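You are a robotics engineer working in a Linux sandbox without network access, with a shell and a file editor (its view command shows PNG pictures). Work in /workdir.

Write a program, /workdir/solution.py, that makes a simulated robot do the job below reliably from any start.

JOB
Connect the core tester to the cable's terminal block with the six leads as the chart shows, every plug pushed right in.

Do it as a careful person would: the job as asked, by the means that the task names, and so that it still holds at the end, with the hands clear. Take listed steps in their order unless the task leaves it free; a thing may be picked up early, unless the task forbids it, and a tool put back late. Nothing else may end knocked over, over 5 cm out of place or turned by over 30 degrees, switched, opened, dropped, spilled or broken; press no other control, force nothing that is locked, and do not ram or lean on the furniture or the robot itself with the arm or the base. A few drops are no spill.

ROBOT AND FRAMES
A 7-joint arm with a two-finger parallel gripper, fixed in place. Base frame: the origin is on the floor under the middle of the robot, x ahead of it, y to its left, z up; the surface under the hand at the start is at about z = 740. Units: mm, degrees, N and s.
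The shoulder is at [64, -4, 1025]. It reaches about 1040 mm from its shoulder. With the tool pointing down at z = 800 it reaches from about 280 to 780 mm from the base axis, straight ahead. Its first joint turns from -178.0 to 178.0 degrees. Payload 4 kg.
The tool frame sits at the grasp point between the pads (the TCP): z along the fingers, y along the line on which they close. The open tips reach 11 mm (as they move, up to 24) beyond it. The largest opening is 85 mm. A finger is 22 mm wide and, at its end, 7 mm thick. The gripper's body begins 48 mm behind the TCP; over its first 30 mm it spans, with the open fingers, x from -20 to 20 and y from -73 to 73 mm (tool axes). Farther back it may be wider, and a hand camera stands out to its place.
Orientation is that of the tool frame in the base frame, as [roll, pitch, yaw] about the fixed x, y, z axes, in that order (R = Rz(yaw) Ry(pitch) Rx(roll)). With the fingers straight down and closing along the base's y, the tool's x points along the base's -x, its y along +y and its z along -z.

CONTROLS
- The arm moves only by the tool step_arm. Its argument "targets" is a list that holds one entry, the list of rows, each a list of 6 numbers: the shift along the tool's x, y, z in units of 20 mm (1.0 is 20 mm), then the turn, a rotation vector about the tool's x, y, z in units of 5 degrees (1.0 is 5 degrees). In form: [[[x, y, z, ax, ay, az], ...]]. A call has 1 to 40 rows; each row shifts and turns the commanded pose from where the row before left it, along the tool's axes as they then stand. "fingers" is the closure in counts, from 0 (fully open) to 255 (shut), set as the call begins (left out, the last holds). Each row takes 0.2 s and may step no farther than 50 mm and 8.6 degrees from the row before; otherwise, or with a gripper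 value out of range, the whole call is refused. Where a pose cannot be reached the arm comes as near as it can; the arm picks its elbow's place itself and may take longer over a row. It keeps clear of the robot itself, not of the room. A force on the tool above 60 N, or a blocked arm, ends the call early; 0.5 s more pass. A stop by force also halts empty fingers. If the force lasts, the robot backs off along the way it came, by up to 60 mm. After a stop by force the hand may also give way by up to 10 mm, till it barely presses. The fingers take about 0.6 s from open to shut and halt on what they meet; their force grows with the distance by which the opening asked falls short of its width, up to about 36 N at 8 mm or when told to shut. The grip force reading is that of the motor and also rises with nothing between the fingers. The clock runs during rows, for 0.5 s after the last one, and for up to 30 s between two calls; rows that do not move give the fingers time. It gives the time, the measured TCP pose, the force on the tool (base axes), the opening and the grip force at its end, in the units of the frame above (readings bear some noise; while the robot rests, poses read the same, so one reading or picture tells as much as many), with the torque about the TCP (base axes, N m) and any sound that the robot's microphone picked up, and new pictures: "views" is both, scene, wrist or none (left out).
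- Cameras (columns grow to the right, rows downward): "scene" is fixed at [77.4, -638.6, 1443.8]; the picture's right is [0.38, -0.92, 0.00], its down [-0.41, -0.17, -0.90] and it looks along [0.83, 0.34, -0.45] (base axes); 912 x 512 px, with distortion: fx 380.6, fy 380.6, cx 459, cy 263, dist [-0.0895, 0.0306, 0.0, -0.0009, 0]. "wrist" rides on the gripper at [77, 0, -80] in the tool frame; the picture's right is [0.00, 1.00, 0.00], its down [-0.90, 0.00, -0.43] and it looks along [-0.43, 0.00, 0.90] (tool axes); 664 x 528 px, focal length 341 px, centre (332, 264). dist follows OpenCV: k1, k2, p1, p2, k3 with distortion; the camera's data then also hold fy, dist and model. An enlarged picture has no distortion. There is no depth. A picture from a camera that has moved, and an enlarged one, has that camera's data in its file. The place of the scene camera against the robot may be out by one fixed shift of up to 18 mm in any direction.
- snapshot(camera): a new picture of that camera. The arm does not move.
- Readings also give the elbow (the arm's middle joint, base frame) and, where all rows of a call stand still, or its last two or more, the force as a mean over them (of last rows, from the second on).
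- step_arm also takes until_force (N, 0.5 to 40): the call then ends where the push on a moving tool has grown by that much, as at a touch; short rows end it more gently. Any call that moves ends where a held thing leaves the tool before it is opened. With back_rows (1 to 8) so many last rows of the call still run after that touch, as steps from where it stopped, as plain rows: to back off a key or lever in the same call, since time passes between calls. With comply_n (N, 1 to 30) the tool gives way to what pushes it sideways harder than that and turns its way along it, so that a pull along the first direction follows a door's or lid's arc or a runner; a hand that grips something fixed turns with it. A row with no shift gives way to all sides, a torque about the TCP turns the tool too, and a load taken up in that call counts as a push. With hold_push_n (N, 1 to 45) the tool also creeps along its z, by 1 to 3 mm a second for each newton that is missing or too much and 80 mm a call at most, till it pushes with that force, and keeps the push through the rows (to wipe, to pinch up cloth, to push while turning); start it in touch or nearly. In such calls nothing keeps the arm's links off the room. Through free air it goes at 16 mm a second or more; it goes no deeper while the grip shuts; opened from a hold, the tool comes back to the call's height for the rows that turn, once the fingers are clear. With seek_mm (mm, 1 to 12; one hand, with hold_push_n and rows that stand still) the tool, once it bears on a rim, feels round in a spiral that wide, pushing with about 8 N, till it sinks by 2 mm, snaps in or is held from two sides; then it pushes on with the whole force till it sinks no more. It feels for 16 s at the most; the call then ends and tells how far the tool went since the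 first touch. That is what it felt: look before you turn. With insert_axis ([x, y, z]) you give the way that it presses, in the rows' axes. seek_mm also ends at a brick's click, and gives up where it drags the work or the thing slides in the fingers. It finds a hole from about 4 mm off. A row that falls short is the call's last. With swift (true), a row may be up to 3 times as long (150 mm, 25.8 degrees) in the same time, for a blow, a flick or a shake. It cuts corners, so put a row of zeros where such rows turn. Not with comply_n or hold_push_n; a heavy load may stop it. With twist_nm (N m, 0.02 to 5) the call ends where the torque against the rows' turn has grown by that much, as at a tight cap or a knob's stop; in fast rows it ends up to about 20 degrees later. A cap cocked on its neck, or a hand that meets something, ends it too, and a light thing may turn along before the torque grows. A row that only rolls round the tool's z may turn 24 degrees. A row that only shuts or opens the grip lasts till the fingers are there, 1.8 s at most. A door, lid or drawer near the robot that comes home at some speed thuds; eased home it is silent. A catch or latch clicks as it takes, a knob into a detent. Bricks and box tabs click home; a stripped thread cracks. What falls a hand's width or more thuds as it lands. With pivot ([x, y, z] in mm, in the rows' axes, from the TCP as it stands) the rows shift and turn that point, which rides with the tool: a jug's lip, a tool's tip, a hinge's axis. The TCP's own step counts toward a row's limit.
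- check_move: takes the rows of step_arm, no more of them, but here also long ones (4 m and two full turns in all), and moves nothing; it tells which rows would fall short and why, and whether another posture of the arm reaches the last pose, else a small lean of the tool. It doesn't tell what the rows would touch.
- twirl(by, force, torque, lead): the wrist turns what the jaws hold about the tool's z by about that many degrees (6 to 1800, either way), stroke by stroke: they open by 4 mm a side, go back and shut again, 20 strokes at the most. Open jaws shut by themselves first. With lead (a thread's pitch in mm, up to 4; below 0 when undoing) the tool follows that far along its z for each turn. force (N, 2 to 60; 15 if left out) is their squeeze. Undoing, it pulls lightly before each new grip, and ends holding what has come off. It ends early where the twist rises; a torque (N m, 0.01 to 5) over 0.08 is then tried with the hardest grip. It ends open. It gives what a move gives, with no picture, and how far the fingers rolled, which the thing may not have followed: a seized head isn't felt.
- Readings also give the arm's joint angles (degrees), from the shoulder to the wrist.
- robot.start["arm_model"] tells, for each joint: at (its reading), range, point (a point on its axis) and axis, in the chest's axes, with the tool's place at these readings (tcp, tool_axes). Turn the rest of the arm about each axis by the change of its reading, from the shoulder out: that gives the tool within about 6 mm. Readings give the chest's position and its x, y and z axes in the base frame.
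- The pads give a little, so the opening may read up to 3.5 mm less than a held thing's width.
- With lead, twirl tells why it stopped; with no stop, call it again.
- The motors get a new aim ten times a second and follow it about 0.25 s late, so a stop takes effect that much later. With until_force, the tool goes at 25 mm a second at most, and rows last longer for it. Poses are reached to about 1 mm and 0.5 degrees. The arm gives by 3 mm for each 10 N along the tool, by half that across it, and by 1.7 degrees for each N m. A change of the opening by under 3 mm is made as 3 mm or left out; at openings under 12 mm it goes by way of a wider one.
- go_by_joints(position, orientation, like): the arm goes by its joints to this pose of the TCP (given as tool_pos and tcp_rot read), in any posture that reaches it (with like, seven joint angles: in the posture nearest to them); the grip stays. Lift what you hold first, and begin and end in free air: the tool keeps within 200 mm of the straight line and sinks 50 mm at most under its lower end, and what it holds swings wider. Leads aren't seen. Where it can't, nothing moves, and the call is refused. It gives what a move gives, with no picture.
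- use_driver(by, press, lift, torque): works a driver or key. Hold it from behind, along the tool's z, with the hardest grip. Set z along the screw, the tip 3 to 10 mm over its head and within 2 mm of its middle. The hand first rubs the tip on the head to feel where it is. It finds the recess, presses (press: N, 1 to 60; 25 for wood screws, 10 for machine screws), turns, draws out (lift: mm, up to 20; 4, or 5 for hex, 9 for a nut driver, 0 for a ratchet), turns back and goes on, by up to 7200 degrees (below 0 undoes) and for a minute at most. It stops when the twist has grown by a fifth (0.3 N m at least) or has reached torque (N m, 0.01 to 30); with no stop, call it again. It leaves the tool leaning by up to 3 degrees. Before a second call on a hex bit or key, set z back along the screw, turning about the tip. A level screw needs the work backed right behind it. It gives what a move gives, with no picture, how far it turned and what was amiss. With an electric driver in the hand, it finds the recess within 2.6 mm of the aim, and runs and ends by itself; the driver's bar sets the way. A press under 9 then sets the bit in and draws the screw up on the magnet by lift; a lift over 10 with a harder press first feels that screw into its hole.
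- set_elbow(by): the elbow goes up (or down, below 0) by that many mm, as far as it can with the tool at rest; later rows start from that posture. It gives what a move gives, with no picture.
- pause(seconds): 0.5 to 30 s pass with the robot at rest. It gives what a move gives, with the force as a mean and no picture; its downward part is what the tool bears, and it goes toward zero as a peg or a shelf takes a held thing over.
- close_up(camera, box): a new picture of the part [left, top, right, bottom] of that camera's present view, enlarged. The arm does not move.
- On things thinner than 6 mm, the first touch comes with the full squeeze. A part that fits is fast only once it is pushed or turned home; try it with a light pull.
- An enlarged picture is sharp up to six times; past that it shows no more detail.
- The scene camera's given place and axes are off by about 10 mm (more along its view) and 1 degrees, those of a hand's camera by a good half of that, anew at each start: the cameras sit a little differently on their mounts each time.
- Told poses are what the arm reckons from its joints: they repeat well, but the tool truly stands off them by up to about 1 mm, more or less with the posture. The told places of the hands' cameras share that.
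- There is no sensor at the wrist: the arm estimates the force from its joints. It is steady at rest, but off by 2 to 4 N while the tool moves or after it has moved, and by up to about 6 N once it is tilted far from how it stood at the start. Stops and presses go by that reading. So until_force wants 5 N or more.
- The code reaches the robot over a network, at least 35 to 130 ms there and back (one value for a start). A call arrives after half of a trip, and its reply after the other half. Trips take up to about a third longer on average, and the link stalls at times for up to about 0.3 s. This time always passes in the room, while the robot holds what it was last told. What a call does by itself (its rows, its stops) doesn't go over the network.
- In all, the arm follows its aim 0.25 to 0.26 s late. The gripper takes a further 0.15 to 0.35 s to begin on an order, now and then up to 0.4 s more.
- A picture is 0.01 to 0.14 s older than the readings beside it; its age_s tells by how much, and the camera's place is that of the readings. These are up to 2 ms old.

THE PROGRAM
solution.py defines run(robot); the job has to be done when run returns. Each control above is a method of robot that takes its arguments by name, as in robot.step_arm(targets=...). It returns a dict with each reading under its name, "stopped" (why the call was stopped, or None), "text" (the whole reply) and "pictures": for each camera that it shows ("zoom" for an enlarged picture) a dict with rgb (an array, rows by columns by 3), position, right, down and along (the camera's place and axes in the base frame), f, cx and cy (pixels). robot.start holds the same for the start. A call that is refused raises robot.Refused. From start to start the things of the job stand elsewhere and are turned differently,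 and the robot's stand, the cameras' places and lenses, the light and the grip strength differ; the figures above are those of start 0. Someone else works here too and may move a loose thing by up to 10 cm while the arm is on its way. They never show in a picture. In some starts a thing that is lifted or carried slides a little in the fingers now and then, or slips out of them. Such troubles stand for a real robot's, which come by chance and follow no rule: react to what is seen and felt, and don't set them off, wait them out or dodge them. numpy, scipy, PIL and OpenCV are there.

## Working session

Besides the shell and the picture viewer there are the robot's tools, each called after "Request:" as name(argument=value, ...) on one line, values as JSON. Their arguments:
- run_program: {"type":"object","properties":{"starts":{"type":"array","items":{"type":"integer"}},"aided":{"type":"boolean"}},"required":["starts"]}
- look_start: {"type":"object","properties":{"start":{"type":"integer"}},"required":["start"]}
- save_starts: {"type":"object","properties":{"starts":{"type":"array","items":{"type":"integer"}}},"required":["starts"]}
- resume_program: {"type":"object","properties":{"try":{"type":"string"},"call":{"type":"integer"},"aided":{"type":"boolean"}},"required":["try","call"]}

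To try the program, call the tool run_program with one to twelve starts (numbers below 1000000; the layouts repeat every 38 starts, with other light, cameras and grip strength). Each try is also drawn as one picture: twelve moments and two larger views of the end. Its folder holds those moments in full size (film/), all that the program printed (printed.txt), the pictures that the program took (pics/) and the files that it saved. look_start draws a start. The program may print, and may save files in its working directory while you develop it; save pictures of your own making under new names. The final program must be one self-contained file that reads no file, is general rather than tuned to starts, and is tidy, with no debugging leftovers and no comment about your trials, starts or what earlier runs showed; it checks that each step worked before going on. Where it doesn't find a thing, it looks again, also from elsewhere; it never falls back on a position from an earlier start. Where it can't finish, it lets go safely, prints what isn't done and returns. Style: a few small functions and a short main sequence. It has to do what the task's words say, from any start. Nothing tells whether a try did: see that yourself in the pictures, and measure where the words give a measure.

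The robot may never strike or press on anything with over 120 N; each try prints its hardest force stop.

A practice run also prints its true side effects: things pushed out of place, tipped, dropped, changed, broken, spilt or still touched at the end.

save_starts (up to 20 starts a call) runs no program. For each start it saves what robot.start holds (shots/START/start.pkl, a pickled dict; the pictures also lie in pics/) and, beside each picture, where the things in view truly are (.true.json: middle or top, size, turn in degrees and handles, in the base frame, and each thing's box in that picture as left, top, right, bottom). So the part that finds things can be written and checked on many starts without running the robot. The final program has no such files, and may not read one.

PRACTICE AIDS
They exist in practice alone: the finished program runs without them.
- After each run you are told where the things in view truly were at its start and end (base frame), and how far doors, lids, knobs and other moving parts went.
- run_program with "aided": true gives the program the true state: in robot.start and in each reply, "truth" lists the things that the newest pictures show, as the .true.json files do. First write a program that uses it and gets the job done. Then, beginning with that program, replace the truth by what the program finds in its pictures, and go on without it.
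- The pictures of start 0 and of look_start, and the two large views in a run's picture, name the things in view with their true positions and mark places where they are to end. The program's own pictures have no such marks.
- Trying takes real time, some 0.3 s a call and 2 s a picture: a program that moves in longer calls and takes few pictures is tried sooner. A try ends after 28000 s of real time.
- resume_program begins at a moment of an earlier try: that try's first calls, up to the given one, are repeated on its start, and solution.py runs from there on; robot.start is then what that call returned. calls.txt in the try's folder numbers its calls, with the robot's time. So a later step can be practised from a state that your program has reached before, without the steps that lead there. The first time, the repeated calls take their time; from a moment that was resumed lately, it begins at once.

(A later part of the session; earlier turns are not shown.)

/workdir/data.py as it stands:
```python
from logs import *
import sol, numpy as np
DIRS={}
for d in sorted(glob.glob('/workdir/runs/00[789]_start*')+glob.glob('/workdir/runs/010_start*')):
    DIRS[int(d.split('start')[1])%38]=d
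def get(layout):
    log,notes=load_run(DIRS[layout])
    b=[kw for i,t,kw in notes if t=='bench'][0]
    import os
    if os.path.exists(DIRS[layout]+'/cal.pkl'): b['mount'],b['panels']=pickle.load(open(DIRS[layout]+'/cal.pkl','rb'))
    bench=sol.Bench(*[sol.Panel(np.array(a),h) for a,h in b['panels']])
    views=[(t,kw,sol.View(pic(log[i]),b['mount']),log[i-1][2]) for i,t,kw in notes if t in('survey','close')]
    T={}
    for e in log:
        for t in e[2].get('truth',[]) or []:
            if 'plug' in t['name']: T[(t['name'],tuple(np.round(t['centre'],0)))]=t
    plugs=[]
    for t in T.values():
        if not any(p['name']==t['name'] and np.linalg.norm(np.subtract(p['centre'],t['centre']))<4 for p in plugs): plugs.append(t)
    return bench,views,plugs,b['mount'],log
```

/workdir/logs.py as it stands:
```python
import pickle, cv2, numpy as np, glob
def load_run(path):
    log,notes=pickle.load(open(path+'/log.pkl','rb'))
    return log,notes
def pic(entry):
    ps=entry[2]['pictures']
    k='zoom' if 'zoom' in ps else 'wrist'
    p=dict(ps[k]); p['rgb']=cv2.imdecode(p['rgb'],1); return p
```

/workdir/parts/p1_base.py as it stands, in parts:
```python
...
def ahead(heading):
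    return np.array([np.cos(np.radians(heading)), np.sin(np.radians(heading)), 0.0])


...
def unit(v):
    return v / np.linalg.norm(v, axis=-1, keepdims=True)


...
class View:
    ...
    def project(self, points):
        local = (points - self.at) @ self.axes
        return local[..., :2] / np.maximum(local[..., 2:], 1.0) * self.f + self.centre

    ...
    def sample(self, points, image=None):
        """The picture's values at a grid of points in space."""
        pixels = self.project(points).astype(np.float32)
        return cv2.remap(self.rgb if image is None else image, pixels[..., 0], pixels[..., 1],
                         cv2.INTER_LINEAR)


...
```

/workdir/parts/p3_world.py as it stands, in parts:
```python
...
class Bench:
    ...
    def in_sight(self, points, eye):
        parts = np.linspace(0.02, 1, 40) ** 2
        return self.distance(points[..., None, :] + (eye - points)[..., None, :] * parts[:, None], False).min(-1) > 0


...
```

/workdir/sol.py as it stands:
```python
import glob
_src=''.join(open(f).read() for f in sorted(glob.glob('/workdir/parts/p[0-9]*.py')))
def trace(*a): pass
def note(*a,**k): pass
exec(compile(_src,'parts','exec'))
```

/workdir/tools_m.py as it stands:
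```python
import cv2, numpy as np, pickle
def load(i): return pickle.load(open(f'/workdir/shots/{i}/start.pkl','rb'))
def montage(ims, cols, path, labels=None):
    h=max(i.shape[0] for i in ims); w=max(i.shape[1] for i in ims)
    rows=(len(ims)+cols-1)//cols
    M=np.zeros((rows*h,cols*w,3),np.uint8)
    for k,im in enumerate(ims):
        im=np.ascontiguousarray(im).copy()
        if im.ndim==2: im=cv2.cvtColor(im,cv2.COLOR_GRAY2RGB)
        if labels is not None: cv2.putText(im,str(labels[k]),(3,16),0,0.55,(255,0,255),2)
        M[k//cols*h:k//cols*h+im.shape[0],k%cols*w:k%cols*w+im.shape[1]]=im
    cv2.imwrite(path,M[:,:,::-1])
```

View /workdir/tmp/mos_a.png

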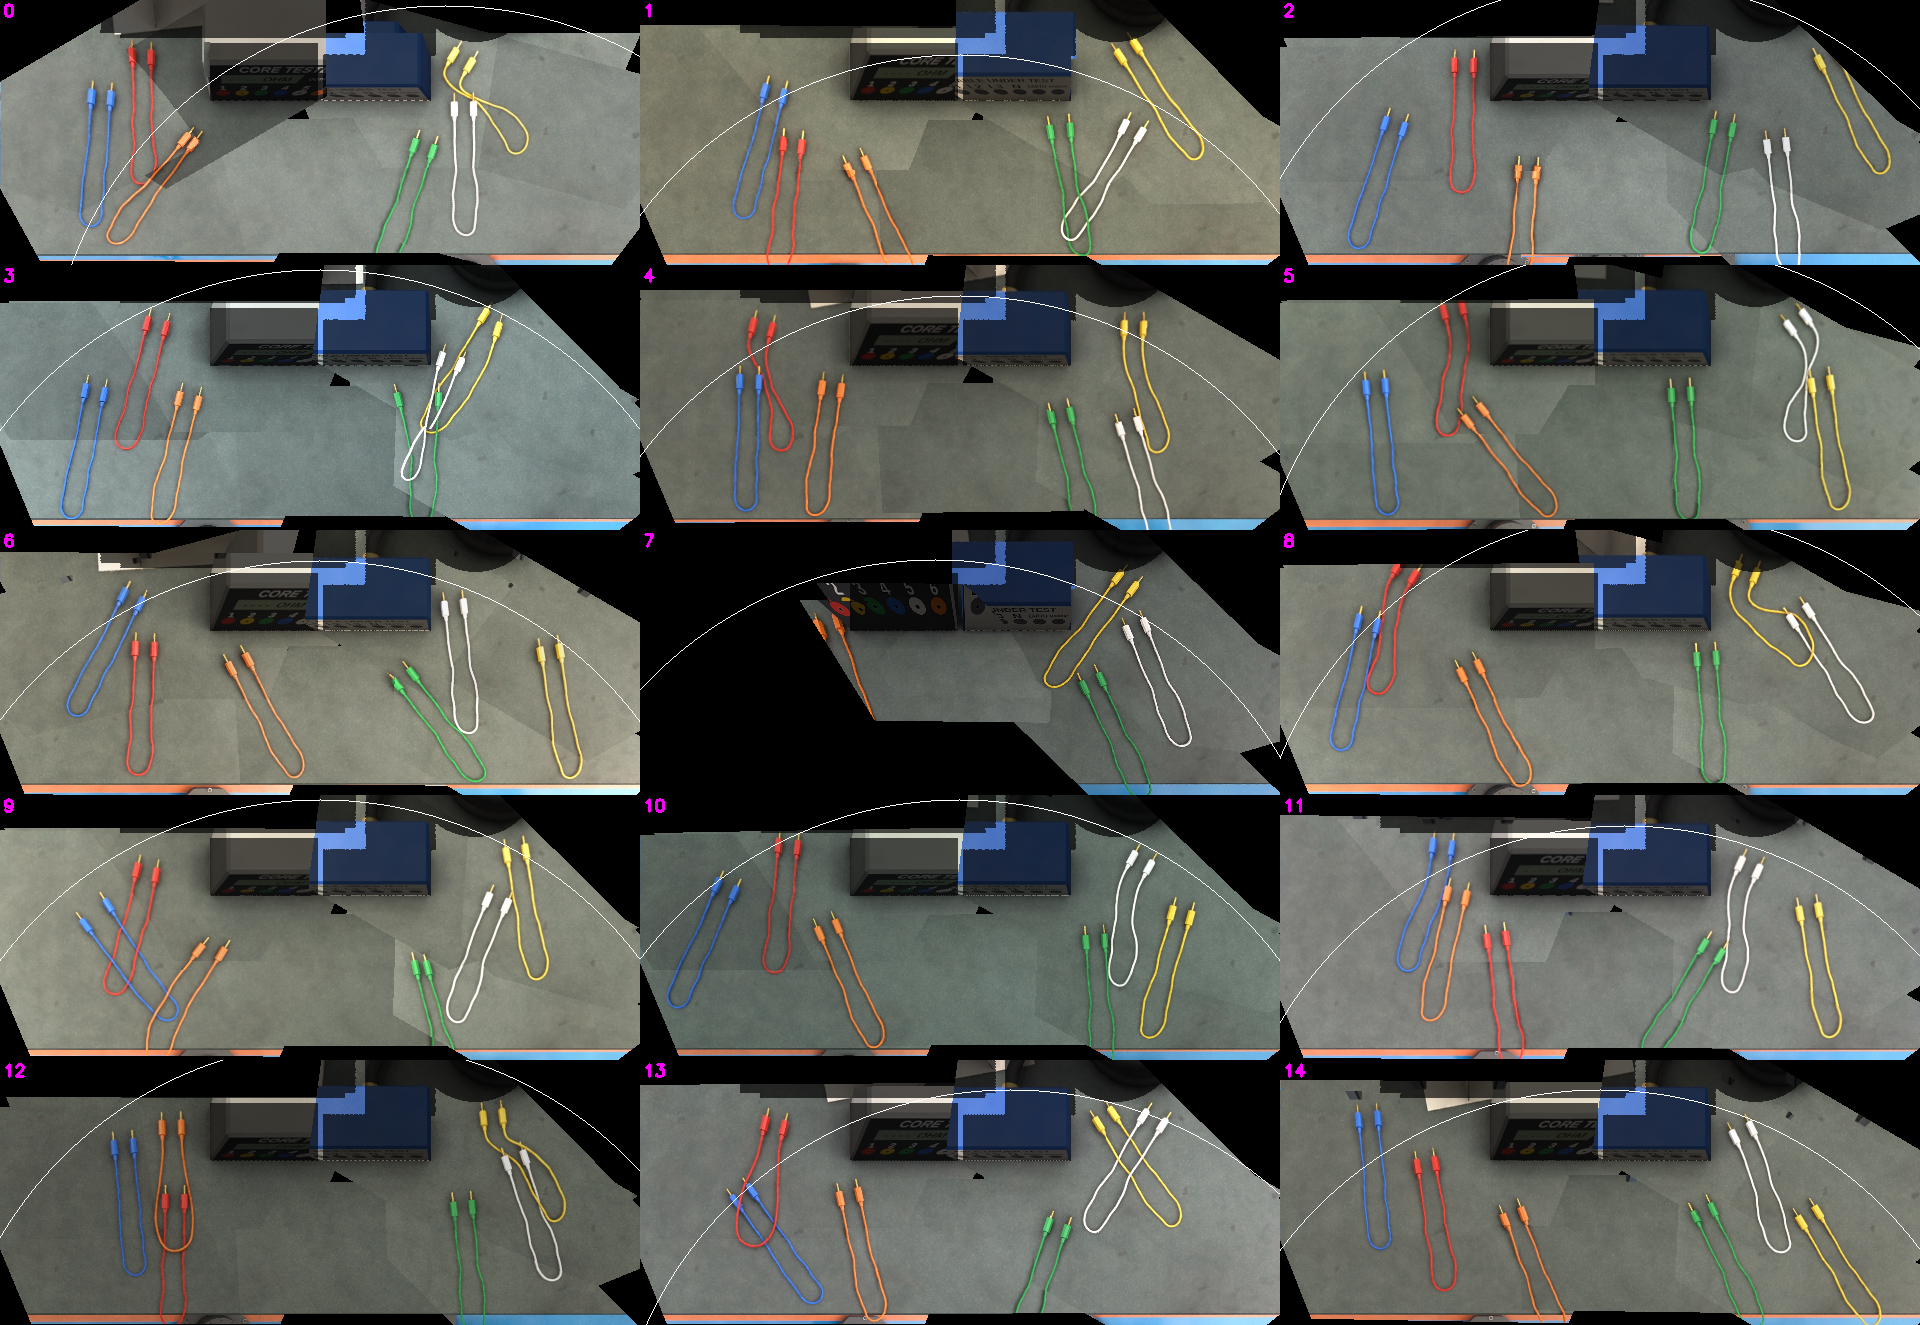

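View /workdir/tmp/mos_b.png

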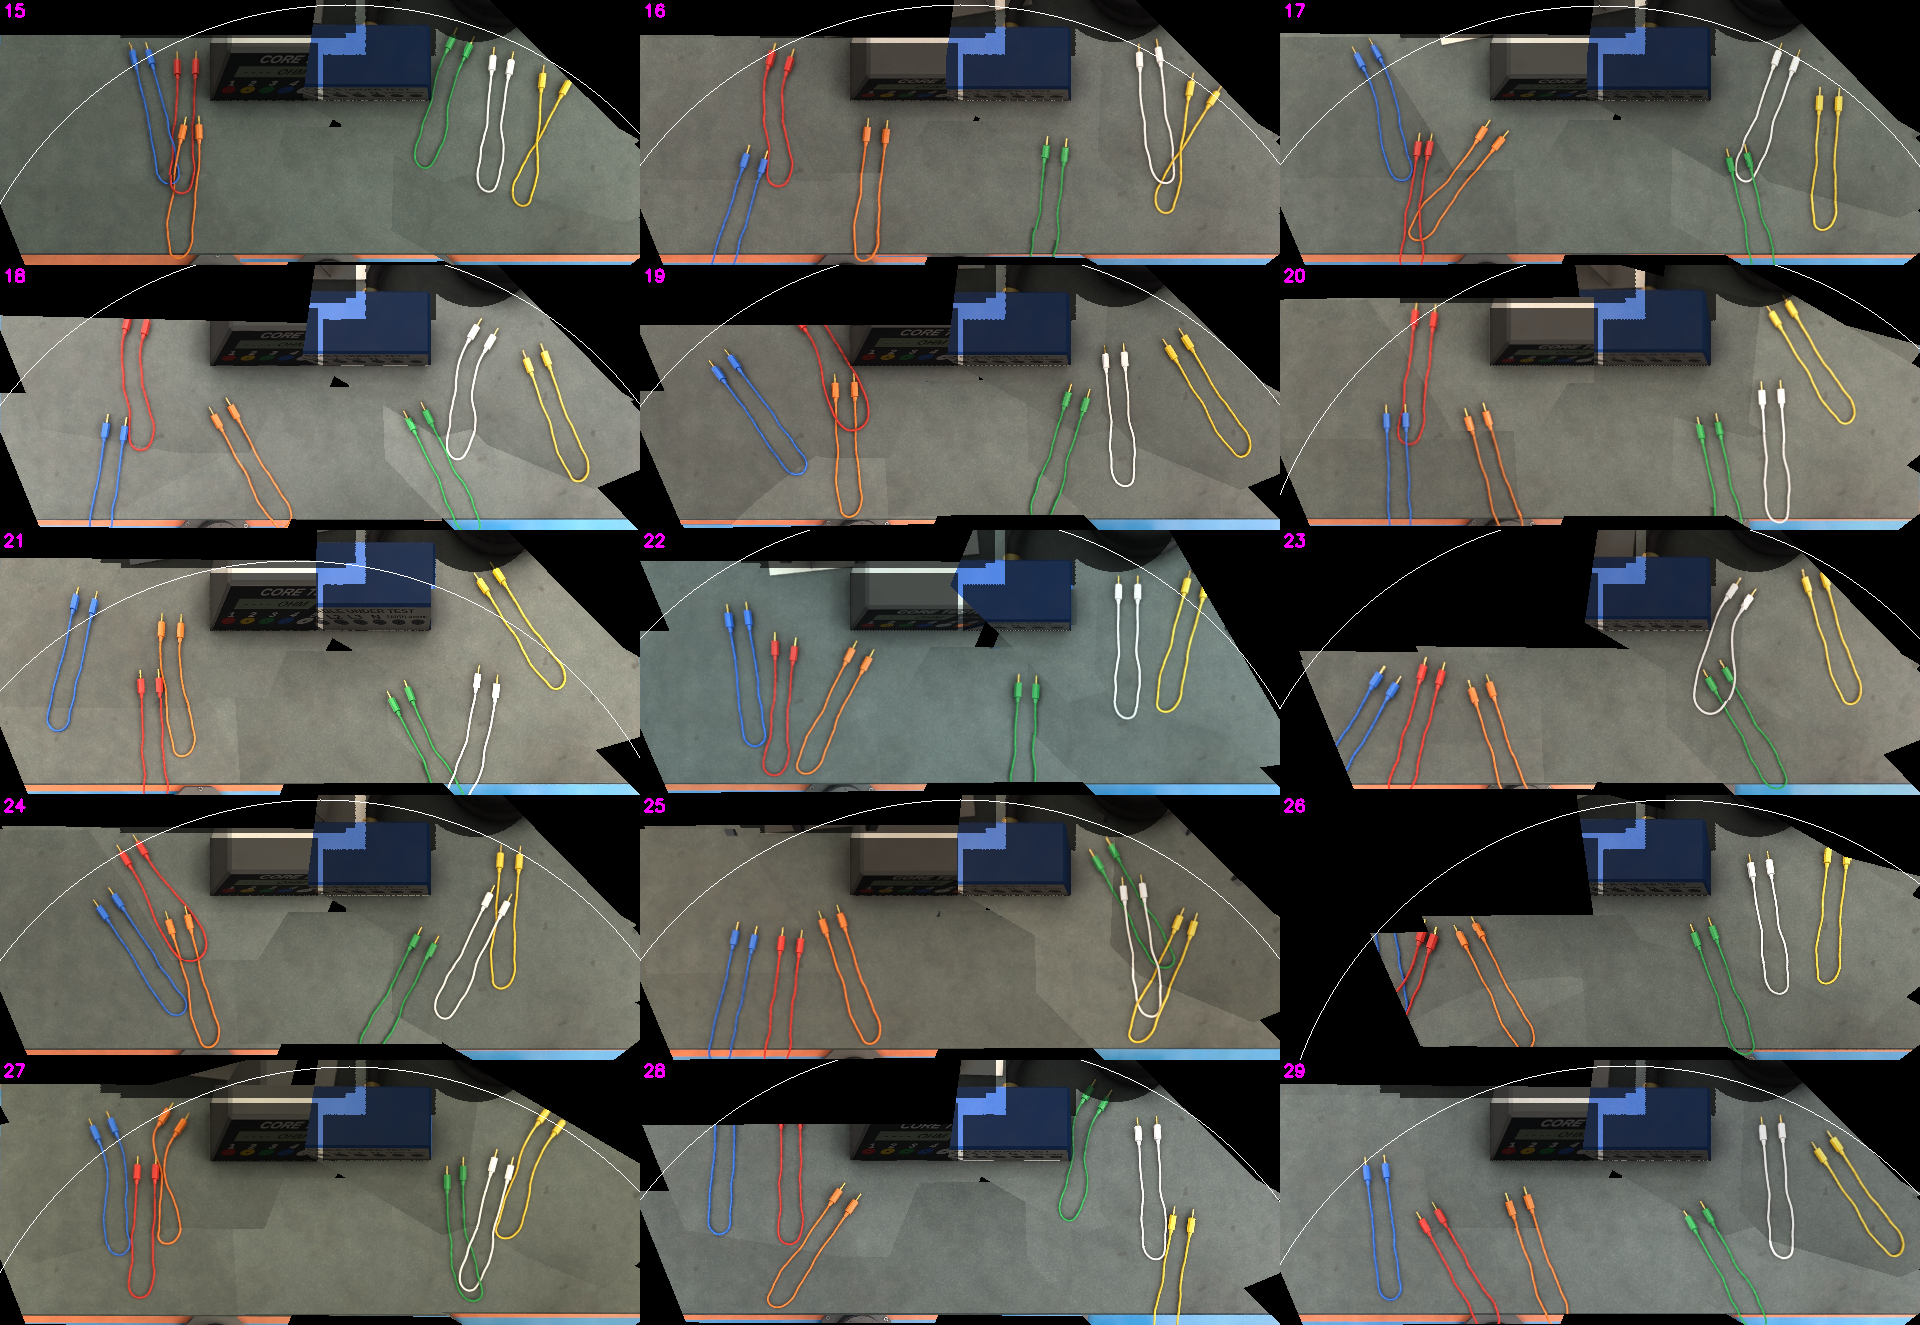

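View /workdir/tmp/mos_c.png

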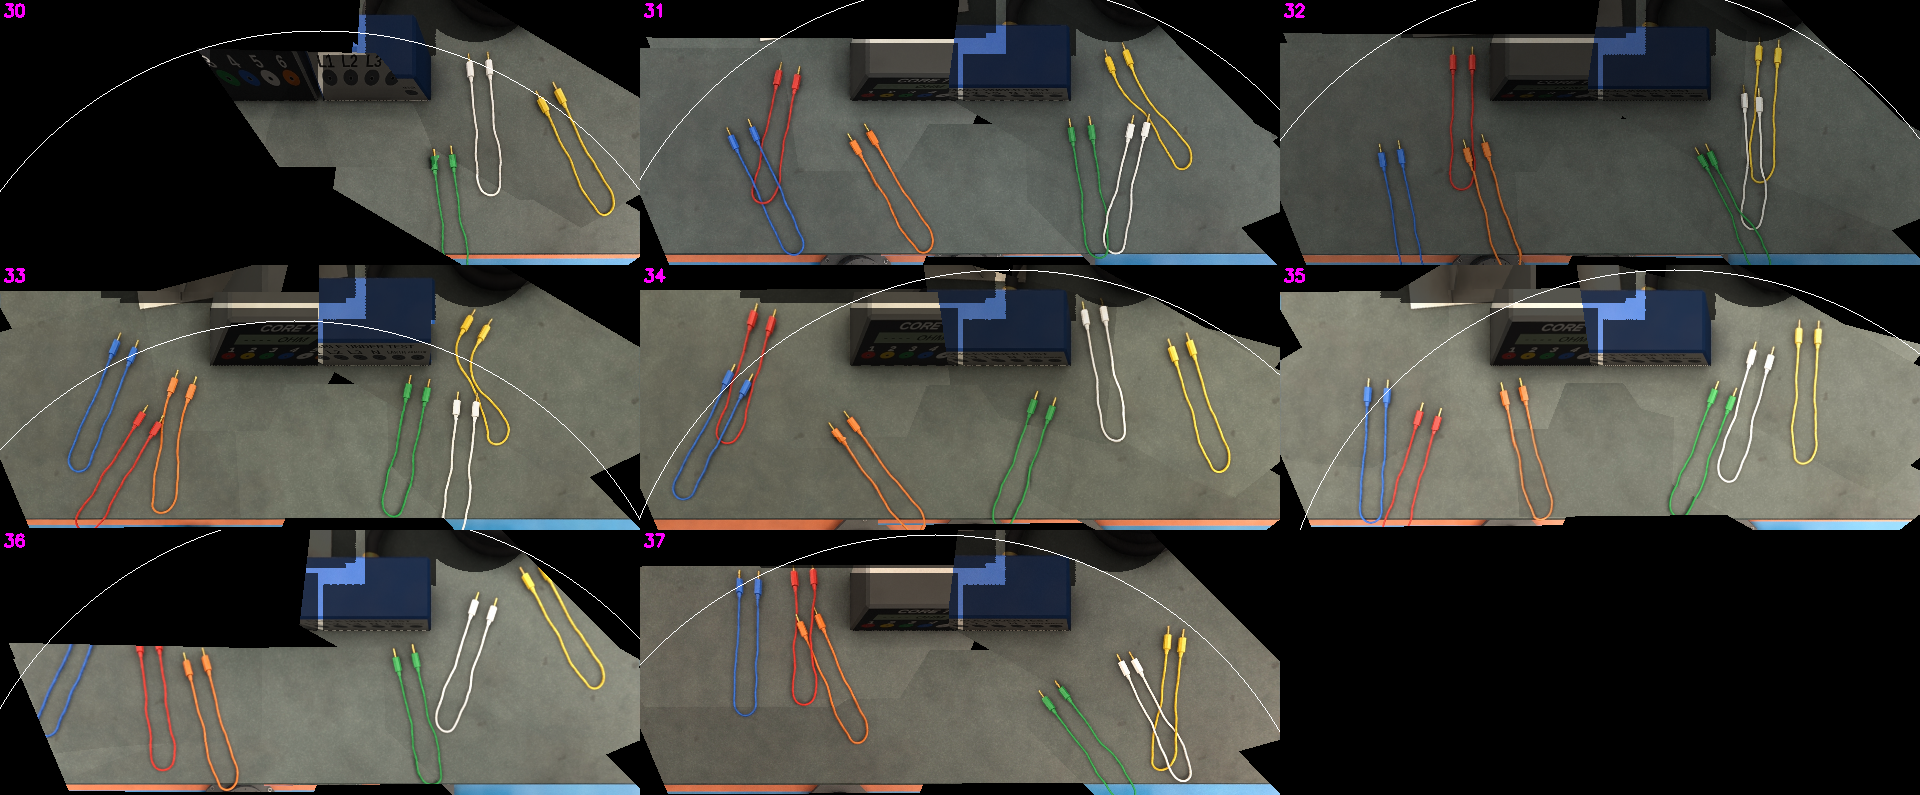

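```bash
cd /workdir && grep -c -i "reach\|stop\|short" runs/0*/trace.txt | grep -v ":0"; cut -c1-230 runs/008_start45/trace.txt | sed 's/F \[[^]]*\] w [0-9.]*//' | head -24; echo; cut -c1-230 runs/009_start61/trace.txt | sed 's/F \[[^]]*\] w [0-9.]*//'| sed -n 11,28p
```

```text
runs/008_start45/trace.txt:12
runs/009_start56/trace.txt:6
runs/009_start57/trace.txt:5
runs/009_start60/trace.txt:4
runs/009_start61/trace.txt:5
runs/010_start64/trace.txt:6
runs/010_start66/trace.txt:7
runs/010_start68/trace.txt:12
runs/010_start70/trace.txt:1
runs/010_start71/trace.txt:1
runs/010_start74/trace.txt:5
      #1 t1.4 n4 [371.0, 63.0, 1163.5] [180.0, 0.0, -180.0]  J [117, -25, 72, 86, 24, 101, 138]
      #2 t3.2 n6 [389.4, 181.0, 1030.0] [180.0, 14.9, -180.0]  J [135, -14, 88, 111, 28, 62, 122]
      #4 t5.2 n6 [276.0, 328.5, 1029.8] [179.9, 14.9, -155.1]  J [174, -15, 98, 108, 29, 62, 119]
      #6 t7.2 n6 [405.8, 324.9, 955.3] [-180.0, 29.9, -135.8]  J [166, -25, 109, 122, 59, 30, 128]
      #8 t9.3 n6 [515.6, 277.4, 934.5] [179.9, 19.8, -135.8]  J [163, -43, 109, 102, 54, 50, 152]
      #10 t11.1 n7 [537.4, 313.1, 934.8] [179.8, 9.2, -151.9]  J [175, -59, 97, 82, 66, 82, 132] out of reach, approached as far as the arm can: row 4 (row 4: joint 1 at its end (1 is at the shoulder); sho
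      #12 t12.8 n4 [551.4, 312.7, 885.6] [-179.7, 20.2, -135.6]  J [167, -64, 95, 97, 78, 67, 139]
      #14 t14.2 n9 [499.2, 367.2, 885.2] [-179.6, 20.2, -135.7]  J [175, -64, 95, 99, 81, 69, 128] out of reach, approached as far as the arm can: row 3 (row 3: joint 1 at its end (1 is at the shoulder); s
      #16 t15.2 n8 [499.2, 367.2, 885.1] [-179.7, 20.2, -135.7]  J [175, -64, 95, 99, 81, 69, 128] out of reach, approached as far as the arm can: row 1 (row 1: joint 1 at its end (1 is at the shoulder); s
      #18 t16.2 n7 [478.1, 374.9, 886.9] [-180.0, 23.4, -136.3]  J [175, -64, 93, 105, 86, 68, 120] out of reach, approached as far as the arm can: row 1 (row 1: joint 1 at its end (1 is at the shoulder);
      #20 t17.3 n7 [476.7, 374.7, 886.8] [179.9, 23.3, -136.2]  J [175, -65, 92, 105, 86, 69, 120] out of reach, approached as far as the arm can: row 1 (row 1: joint 1 at its end (1 is at the shoulder); sh
      #21 t18.7 n4 [476.4, 374.5, 887.6] [179.9, 23.0, -136.1]  J [176, -64, 93, 105, 85, 68, 121]
calibrated [24, 36] 0.1 [ 5.23 -9.12 -4.99 -0.12  0.01 -0.54] [Panel(at=array([421.67023364, 510.84819228, 785.        ]), heading=np.float64(44.99649130625521)), Panel(at=array([581.26216269, 350.88129828, 785.        ]), heading
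view -170 330 Pose(at=array([139.97533361, 536.3650526 , 988.44      ]), heading=np.float64(44.93277012681117), tilt=0.0)
      #23 t20.6 n12 [476.5, 374.5, 887.6] [179.9, 23.0, -136.1]  J [176, -64, 93, 105, 85, 68, 121] out of reach, approached as far as the arm can: row 1 (row 1: joint 1 at its end (1 is at the shoulder);
view 0 400 Pose(at=array([180.46652571, 675.64032726, 982.68604893]), heading=np.float64(44.93277012681117), tilt=10.0)
      #25 t21.6 n13 [476.6, 374.8, 887.9] [179.9, 23.0, -136.1]  J [176, -62, 94, 105, 84, 66, 121] out of reach, approached as far as the arm can: row 1 (row 1: joint 1 at its end (1 is at the shoulder); 
view 20 270 Pose(at=array([286.44120214, 597.73417888, 982.68604893]), heading=np.float64(44.93277012681117), tilt=10.0)
      #27 t22.6 n10 [476.4, 375.0, 889.3] [179.9, 23.0, -136.1]  J [176, -62, 94, 105, 84, 66, 121] out of reach, approached as far as the arm can: row 1 (row 1: joint 1 at its end (1 is at the shoulder); 
view -150 0 Pose(at=array([387.2053276 , 316.87170401, 988.44      ]), heading=np.float64(44.93277012681117), tilt=0.0)
      #29 t24.0 n6 [447.6, 355.0, 922.2] [179.4, 15.6, -136.3]  J [175, -56, 94, 101, 69, 70, 129] out of reach, approached as far as the arm can: row 2 (row 2: joint 1 at its end (1 is at the shoulder); s
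view -170 -330 Pose(at=array([602.7883598 ,  77.19222158, 988.44      ]), heading=np.float64(-0.06722987318884321), tilt=0.0)
      #31 t26.9 n11 [602.9, 77.0, 988.6] [180.0, 0.4, -179.9]  J [154, -56, 98, 70, 55, 94, 137]
view 0 -400 Pose(at=array([729.60890906, 147.75413927, 982.68604893]), heading=np.float64(-0.06722987318884321), tilt=10.0)

      #19 t24.4 n7 [386.1, 159.6, 935.6] [-180.0, 0.3, -179.6]  J [150, -41, 94, 113, 45, 71, 107]
      #20 t26.5 n4 [386.4, 159.1, 935.1] [-180.0, 0.1, -179.6]  J [150, -42, 94, 113, 45, 71, 107]
calibrated [28, 26] 0.08 [ 1.12  0.88  1.21 -0.11  0.    0.43] [Panel(at=array([559.8533488 , 163.01545961, 785.        ]), heading=np.float64(-0.034137125877631146)), Panel(at=array([559.82899977, -62.86874904, 785.        ]), he
view -170 330 Pose(at=array([378.47674746, 380.09290726, 988.44      ]), heading=np.float64(-0.006176159174913209), tilt=0.0)
      #22 t28.4 n8 [381.8, 300.3, 969.2] [-180.0, 0.1, -179.6]  J [175, -49, 93, 96, 49, 84, 93] out of reach, approached as far as the arm can: row 4 (row 4: joint 1 at its end (1 is at the shoulder); s
view 0 400 Pose(at=array([548.48429208, 450.07458182, 988.44      ]), heading=np.float64(-0.006176159174913209), tilt=0.0)
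      #24 t29.2 n8 [383.2, 300.8, 969.4] [179.8, 0.1, -180.0]  J [175, -50, 91, 95, 51, 86, 91] out of reach, approached as far as the arm can: row 1 (row 1: joint 1 at its end (1 is at the shoulder); shor
view 20 270 Pose(at=array([568.4702787 , 320.07242669, 988.44      ]), heading=np.float64(-0.006176159174913209), tilt=0.0)
      #26 t30.1 n7 [400.8, 301.3, 971.5] [179.8, 0.0, -180.0]  J [176, -50, 93, 92, 50, 86, 94] out of reach, approached as far as the arm can: row 1 (row 1: joint 1 at its end (1 is at the shoulder); shor
view -150 0 Pose(at=array([398.44117522,  50.09075329, 988.44      ]), heading=np.float64(-0.006176159174913209), tilt=0.0)
      #28 t32.6 n9 [399.3, 49.7, 987.7] [179.8, 0.1, -180.0]  J [131, -52, 72, 110, 49, 91, 113]
view -170 -330 Pose(at=array([ 381.74545482, -271.84643157,  988.44      ]), heading=np.float64(-45.00617615917491), tilt=0.0)
      #30 t35.5 n11 [383.2, -272.3, 986.6] [179.9, 0.0, 135.0]  J [93, -61, 74, 97, 59, 100, 118]
      #31 t36.4 n2 [382.1, -271.6, 988.4] [179.9, 0.1, 135.0]  J [93, -61, 74, 97, 58, 100, 118]
view 0 -400 Pose(at=array([ 551.73790823, -341.8647562 ,  988.44      ]), heading=np.float64(-45.00617615917491), tilt=0.0)
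      #33 t38.5 n7 [550.7, -341.3, 988.0] [179.9, 0.0, 135.0]  J [118, -65, 88, 56, 70, 105, 138]
view 20 -270 Pose(at=array([ 569.93999459, -214.22773485,  988.44      ]), heading=np.float64(-30.006176159174913), tilt=0.0)
      #35 t40.4 n6 [569.4, -213.9, 989.0] [-180.0, -0.1, 149.8]  J [124, -63, 85, 68, 66, 104, 133]
```

```bash
cd /workdir && python3 - <<'EOF'
from tools_m import load
import numpy as np
for i in range(38):
    s=load(i); print(i,[round(j) for j in s['joint angles']],[round(x) for x in s['tool_pos']],[round(x) for x in s['elbow']],end=' | ' if i%2==0 else '\n')
print(s['arm_model'])
EOF
grep -n "go_by\|set_elbow" runs/*/calls.txt | head
```

```text
0 [48, 15, 2, 86, 0, 78, 133] [343, 308, 1058] [137, 78, 1431] | 1 [40, 26, -2, 70, 1, 84, 139] [436, 325, 1061] [206, 113, 1403]
2 [-46, 2, 1, 85, 0, 92, -133] [287, -244, 1150] [69, -17, 1445] | 3 [-42, 33, -84, 84, 33, 92, 140] [457, 44, 1085] [219, -160, 1380]
4 [68, 18, -2, 84, 1, 79, 110] [210, 410, 1056] [113, 116, 1426] | 5 [-28, 14, 19, 72, -4, 95, -134] [368, -275, 1150] [147, -53, 1433]
6 [74, 14, 2, 77, 0, 90, 107] [179, 396, 1122] [92, 94, 1434] | 7 [75, 6, 0, 92, 0, 82, 105] [153, 344, 1088] [77, 41, 1443]
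8 [-15, 19, -52, 81, 15, 87, 144] [432, 149, 1102] [183, -42, 1425] | 9 [65, 16, 0, 79, 0, 85, 115] [243, 390, 1091] [115, 104, 1429]
10 [-46, 30, -77, 88, 29, 86, 148] [460, 16, 1062] [195, -153, 1393] | 11 [85, 7, 0, 81, 0, 92, 95] [93, 365, 1142] [70, 51, 1442]
12 [8, 13, -27, 75, 6, 93, 146] [405, 188, 1146] [149, 6, 1436] | 13 [122, -37, 78, 93, 36, 95, 137] [424, 14, 1087] [200, -204, 1365]
14 [51, 34, 97, 83, -34, 100, -140] [460, -18, 1110] [219, 179, 1371] | 15 [78, 6, 0, 92, 0, 82, 102] [135, 351, 1090] [75, 45, 1443]
16 [-36, 23, -65, 81, 20, 89, 152] [457, 54, 1105] [181, -99, 1416] | 17 [2, 2, -20, 83, 0, 95, 158] [357, 118, 1165] [69, -5, 1445]
18 [-49, 11, 0, 88, 0, 81, -131] [318, -298, 1079] [110, -66, 1437] | 19 [-28, 25, 21, 73, -9, 84, -131] [425, -320, 1065] [214, -89, 1406]
20 [-21, 25, 24, 67, -10, 90, -138] [465, -278, 1091] [229, -70, 1404] | 21 [88, 8, 0, 81, 0, 91, 92] [74, 369, 1140] [67, 55, 1442]
22 [-11, 18, 34, 80, -10, 85, -136] [419, -243, 1086] [189, -31, 1424] | 23 [-24, 25, 23, 65, -9, 92, -136] [452, -292, 1104] [222, -77, 1405]
24 [16, 15, -24, 69, 6, 98, 141] [401, 224, 1165] [162, 24, 1432] | 25 [50, 3, -3, 89, 0, 88, 127] [261, 272, 1123] [80, 15, 1445]
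26 [11, 11, -27, 86, 5, 84, 142] [379, 208, 1095] [138, 9, 1438] | 27 [110, -29, 69, 87, 28, 102, 142] [377, 9, 1158] [138, -184, 1395]
28 [11, 13, 33, 86, -7, 83, -157] [448, -102, 1082] [158, 12, 1434] | 29 [63, 4, -1, 91, 0, 84, 116] [210, 312, 1104] [80, 27, 1444]
30 [84, 17, 1, 76, 0, 87, 97] [111, 434, 1101] [79, 121, 1427] | 31 [-40, 25, -79, 79, 24, 96, 144] [435, 71, 1133] [184, -117, 1410]
32 [8, 14, 32, 87, -8, 82, -155] [451, -115, 1075] [166, 9, 1432] | 33 [78, 19, -1, 81, 0, 80, 101] [148, 435, 1061] [94, 130, 1424]
34 [10, 1, -13, 85, 0, 94, 157] [354, 126, 1156] [69, -4, 1445] | 35 [46, 14, -3, 80, 1, 85, 132] [340, 310, 1096] [138, 71, 1432]
36 [118, -32, 81, 85, 32, 99, 147] [428, -13, 1129] [171, -187, 1385] | 37 [55, 3, 0, 91, 0, 86, 124] [251, 279, 1112] [78, 17, 1445]
{'at': [54.8, 3.34, -0.51, 90.95, -0.03, 85.68, 124.37], 'range': [[-175.0, 175.0], [-126.0, 126.0], [-175.0, 175.0], [2.0, 145.0], [-175.0, 175.0], [-117.0, 117.0], [-175.0, 175.0]], 'point': [[60.0, 0.0, -128.4], [64.4, -3.1, 0.0], [76.7, 3.2, 210.0], [78.5, 16.9, 420.1], [191.5, 191.4, 404.5], [251.5, 278.3, 396.6], [251.3, 278.6, 229.1]], 'axis': [[0.0, 0.0, 1.0], [-0.8172, 0.5764, 0.0], [-0.0335, -0.0475, -0.9983], [-0.8222, 0.5692, 0.0005], [-0.5676, -0.8199, 0.0747], [-0.8222, 0.5692, 0.001], [0.0005, -0.001, 1.0]], 'slides': [False, False, False, False, False, False, False], 'tcp': [251.2, 278.8, 87.1], 'tool_axes': [[-1.0, 0.0057, 0.0005], [0.0057, 1.0, 0.001], [-0.0005, 0.001, -1.0]]}
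```

```bash
cd /workdir && for s in 008_start45 009_start56 009_start57 009_start60 009_start61 010_start64 010_start66 010_start68 010_start70 010_start71 010_start74; do echo -n "$s: "; grep -m1 -o "J \[[^]]*\]" runs/$s/trace.txt | tr '\n' ' '; grep -m1 "reach" runs/$s/trace.txt | grep -o "J \[.*" | sed 's/out of reach, approached as far as the arm can//' | cut -c1-120; done; python3 - <<'EOF'
from data import *
for L in (7,32,33):
    log=get(L)[4]
    for e in log:
        if 'out of reach' in e[2].get('text',''):
            print(e[2]['text'][:700]); break
EOF
```

```text
008_start45: J [117, -25, 72, 86, 24, 101, 138] J [175, -59, 97, 82, 66, 82, 132] : row 4 (row 4: joint 1 at its end (1 is at the shoulder); short
009_start56: J [-6, 18, -42, 86, 12, 81, 143] J [176, -15, 145, 145, 116, 28, 41] : row 8 (row 8: joint 1, 4 at its end (1 is at the shoulder); sh
009_start57: J [-8, 9, 15, 75, -2, 96, -157] J [176, -16, 141, 145, 109, 31, 44] : row 8 (row 8: joint 1, 4 at its end (1 is at the shoulder); sh
009_start60: J [3, 13, 31, 77, -6, 92, -153] J [167, -11, 148, 145, 114, 20, 48] : row 8 (row 8: joint 4 at its end (1 is at the shoulder); short
009_start61: J [49, 3, -1, 82, 0, 95, 130] J [175, -49, 93, 96, 49, 84, 93] : row 4 (row 4: joint 1 at its end (1 is at the shoulder); short
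010_start64: J [119, -24, 73, 87, 23, 100, 136] J [175, -66, 91, 82, 77, 92, 90] : row 3 (row 3: joint 1 at its end (1 is at the shoulder); short
010_start66: J [50, 33, 92, 91, -33, 90, -139] J [171, -18, 138, 145, 116, 33, 42] : row 8 (row 8: joint 4 at its end (1 is at the shoulder); short
010_start68: J [134, -26, 85, 79, 27, 102, 137] J [176, -60, 91, 92, 70, 80, 127] : row 3 (row 3: joint 1 at its end (1 is at the shoulder); short
010_start70: J [-48, 15, 3, 86, -1, 79, -129] J [-8, 22, -52, 145, 108, 42, 42] : row 8 (row 8: joint 4 at its end (1 is at the shoulder); short
010_start71: J [76, 6, 0, 79, 0, 95, 104] J [113, 38, 50, 86, 159, -63, -48] : row 4 (row 4: the arm would meet the robot's body; short by 27
010_start74: J [9, 13, 33, 87, -7, 82, -156] J [175, -48, 94, 96, 48, 83, 93] : row 4 (row 4: joint 1 at its end (1 is at the shoulder); short
time_s: 11.1
tool_pos: [537.4, 313.1, 934.8]
tcp_rot: [179.8, 9.2, -151.9]
ft_force: [0.7, -1.0, 0.8]
torque: [0.04, -0.15, -0.08]
grip_width: 85.2
grasp_force: 0.0
joint angles: [175.4, -59.4, 96.6, 82.3, 65.5, 81.9, 132.1]
elbow: [419.0, -16.1, 1245.1]
out of reach, approached as far as the arm can: row 4 (row 4: joint 1 at its end (1 is at the shoulder); short by 11.0 mm and 5.0 degrees)
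joints allow a turn about the tool's z of: [300.0, -40.0]
chest position: [-0.1, -0.1, 1024.6]
chest axes: [[1.0, 0.0, 0.0], [0.0, 1.0, 0.0], [0.0, 0.0, 1.0]]
time_s: 31.6
tool_pos: [427.8, 112.8, 896.7]
tcp_rot: [-179.7, 39.0, 179.5]
ft_force: [3.3, -2.5, 0.7]
torque: [0.35, 0.42, 0.23]
grip_width: 85.1
grasp_force: 0.1
joint angles: [-7.5, 22.3, -51.5, 144.9, 108.3, 42.3, 41.7]
elbow: [212.0, -27.9, 1416.1]
out of reach, approached as far as the arm can: row 8 (row 8: joint 4 at its end (1 is at the shoulder); short by 3.0 mm and 2.0 degrees)
joints allow a turn about the tool's z of: [220.0, -130.0]
chest position: [-0.2, 0.1, 1024.9]
chest axes: [[1.0, 0.0, 0.0], [0.0, 1.0, 0.0], [0.0, 0.0, 1.0]]
time_s: 49.3
tool_pos: [174.7, 513.2, 944.7]
tcp_rot: [180.0, 11.4, -165.8]
ft_force: [1.5, 1.3, -1.0]
torque: [-0.14, 0.29, 0.02]
grip_width: 30.0
grasp_force: 0.2
joint angles: [112.8, 37.6, 50.0, 85.8, 159.3, -62.7, -48.1]
elbow: [-34.0, 243.0, 1354.9]
out of reach, approached as far as the arm can: row 4 (row 4: the arm would meet the robot's body; short by 27.0 mm and 1.0 degrees)
joints allow a turn about the tool's z of: [0.0, 0.0]
chest position: [0.0, 0.1, 1024.8]
chest axes: [[1.0, 0.0, 0.0], [0.0, 1.0, 0.0], [0.0, 0.0, 1.0]]
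```

```bash
cd /workdir; ls runs/006_start0/ runs/006_start0/pics | head -40 | tr '\n' ' '; python3 - <<'EOF'
from data import *
from tools_m import montage
import json
ims=[]
fs=sorted(glob.glob('runs/006_start0/pics/*zoom*.png')+glob.glob('runs/006_start0/pics/*zoom*.jpg'))
print(len(fs))
for f in fs[:6]: ims.append(cv2.imread(f)[:,:,::-1])
montage(ims,3,'tmp/a.png',[f.split('/')[-1] for f in fs])
EOF
```

```text
runs/006_start0/: calls.txt film film.png log.pkl pics printed.txt solution.py  runs/006_start0/pics: 000_scene.json 000_scene.png 000_wrist.json 000_wrist.png 002_wrist.json 002_wrist.png 011_zoom.json 011_zoom.png 012_scene.json 012_scene.png 012_wrist.json 012_wrist.png 013_zoom.json 013_zoom.png 014_scene.json 014_scene.png 014_wrist.json 014_wrist.png 016_zoom.json 016_zoom.png 019_zoom.json 019_zoom.png 022_zoom.json 022_zoom.png 025_zoom.json 025_zoom.png 028_zoom.json 028_zoom.png 031_zoom.json 031_zoom.png 45
```

View /workdir/tmp/a.png

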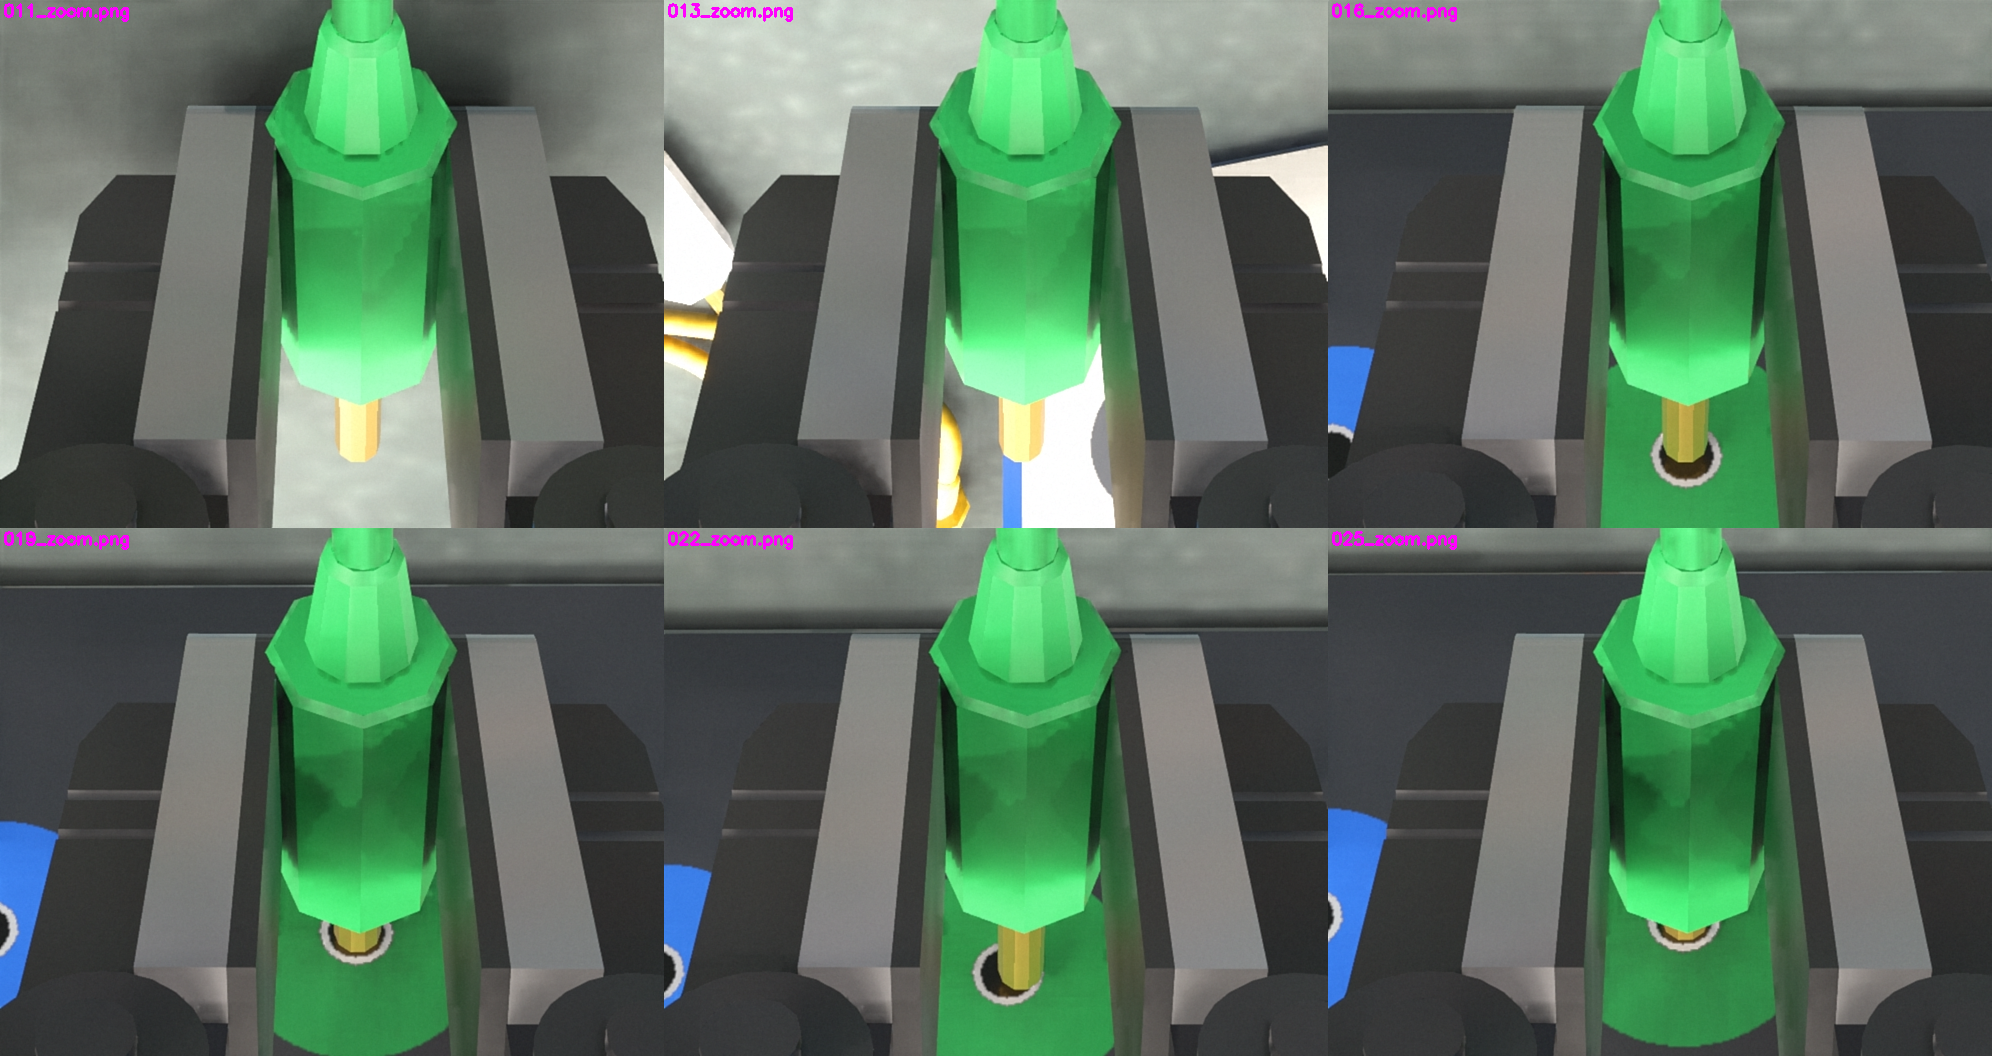

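```bash
cd /workdir && cat > t_col.py <<'EOF'
from data import *
from sol import *
S={}
for L in range(38):
    bench,views,plugs,mount,log=get(L)
    for tag,kw,v,r in views:
        for t in plugs:
            c=np.array(t['centre']); px=v.project(c)
            if not(30<px[0]<630 and 30<px[1]<(280 if tag=='survey' else 420)) or not bench.in_sight(c[None],v.at)[0] or np.linalg.norm(c-v.at)>450: continue
            g=v.sample(c+np.stack(np.meshgrid(np.arange(-25,26,3),np.arange(-25,26,3),[-7]),-1)[:,:,0].astype(float)).reshape(-1,3)
            grey=np.median(g[g.sum(1)>0],0)
            d=ahead(t['yaw']+90); n=unit(np.cross(d,c-v.at))
            col=t['name'].split()[0]
            for name,pts in ((col,[c+s*d+k*n for s in(-10,-4,2) for k in (-4,0,4)]),('pin',[c+s*d for s in(20,24)])):
                rgb=np.float32(v.sample(np.array(pts)[None])*(grey.mean()/grey)); h=cv2.cvtColor(rgb,cv2.COLOR_RGB2HSV)[0]
                for x in h: S.setdefault((name,tag),[]).append([(x[0]+40)%360-40,x[1],x[2],x[2]/grey.mean(),grey.mean()])
for k in sorted(S):
    a=np.array(S[k]); print(k,len(a),*[np.percentile(a[:,j],[1,10,50,90,99]).round(2 if j in(1,3) else 0) for j in range(5)])
print(plugs[0])
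EOF
python3 t_col.py
```

```text
('blue', 'close') 360 [  3. 219. 221. 223. 233.] [0.07 0.6  0.66 0.75 0.79] [ 81. 155. 218. 244. 266.] [0.9  1.95 2.45 2.68 2.82] [ 60.  76.  90. 106. 113.]
('blue', 'survey') 1224 [ 24. 218. 220. 222. 224.] [0.43 0.56 0.64 0.75 0.8 ] [115. 169. 225. 256. 269.] [1.55 1.9  2.36 2.62 2.91] [ 60.  78.  94. 116. 134.]
('green', 'close') 234 [132. 134. 135. 137. 140.] [0.44 0.48 0.54 0.64 0.7 ] [104. 137. 163. 186. 197.] [1.13 1.5  1.74 2.01 2.23] [ 68.  75.  93. 104. 111.]
('green', 'survey') 1575 [130. 133. 136. 138. 141.] [0.32 0.43 0.51 0.64 0.71] [ 81. 119. 162. 200. 223.] [0.94 1.32 1.74 1.94 2.12] [ 57.  78.  93. 117. 136.]
('orange', 'close') 45 [21. 22. 24. 26. 28.] [0.37 0.45 0.63 0.71 0.76] [147. 153. 238. 246. 246.] [1.92 1.94 2.41 2.78 2.79] [ 55.  55. 100. 126. 126.]
('orange', 'survey') 144 [17. 19. 23. 27. 42.] [0.2  0.38 0.63 0.82 0.92] [119. 157. 230. 240. 246.] [1.67 1.78 2.36 2.71 2.79] [ 56.  58.  98. 129. 131.]
('pin', 'close') 318 [ 16.  31.  39.  54. 239.] [0.04 0.4  0.55 0.64 0.75] [ 73. 141. 225. 253. 270.] [0.9  1.67 2.33 2.75 3.01] [ 60.  76.  92. 108. 126.]
('pin', 'survey') 1392 [  9.  30.  40.  62. 234.] [0.08 0.22 0.39 0.52 0.62] [ 85. 157. 222. 253. 267.] [1.   1.68 2.22 2.7  3.08] [ 58.  79.  97. 120. 134.]
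('red', 'close') 477 [ -1.   1.   2.   3. 174.] [0.09 0.57 0.68 0.79 0.83] [ 67. 170. 215. 234. 257.] [0.8  2.02 2.4  2.61 2.75] [ 69.  76.  89. 106. 124.]
('red', 'survey') 1107 [-2. -0.  2.  3. 23.] [0.41 0.53 0.65 0.76 0.83] [ 88. 156. 214. 233. 243.] [1.07 1.94 2.28 2.55 2.84] [ 46.  75.  92. 109. 116.]
('white', 'close') 261 [-38. -25. 242. 299. 318.] [0.03 0.05 0.08 0.13 0.42] [ 67. 201. 257. 276. 283.] [0.79 2.07 2.62 2.81 3.07] [ 81.  83.  98. 120. 133.]
('white', 'survey') 1305 [-37.  -8. 244. 300. 318.] [0.02 0.05 0.09 0.15 0.21] [142. 221. 260. 277. 290.] [1.8  2.07 2.46 2.9  3.08] [ 63.  83. 102. 124. 134.]
('yellow', 'close') 54 [ -1.  44.  48. 244. 308.] [0.03 0.08 0.53 0.85 0.95] [ 73.  90. 227. 243. 245.] [0.86 0.96 2.31 3.19 3.3 ] [ 70.  70.  92. 112. 112.]
('yellow', 'survey') 909 [43. 44. 50. 62. 68.] [0.17 0.33 0.56 0.85 0.93] [164. 197. 232. 247. 262.] [1.63 1.88 2.18 2.62 2.99] [ 68.  85. 105. 123. 136.]
{'name': 'red plug', 'centre': [306.0, 704.0, 747.0], 'size': [14.0, 14.0, 56.0], 'yaw': -40.0, 'tilt': 90, 'foot_top_z': [740.0, 754.0]}
```

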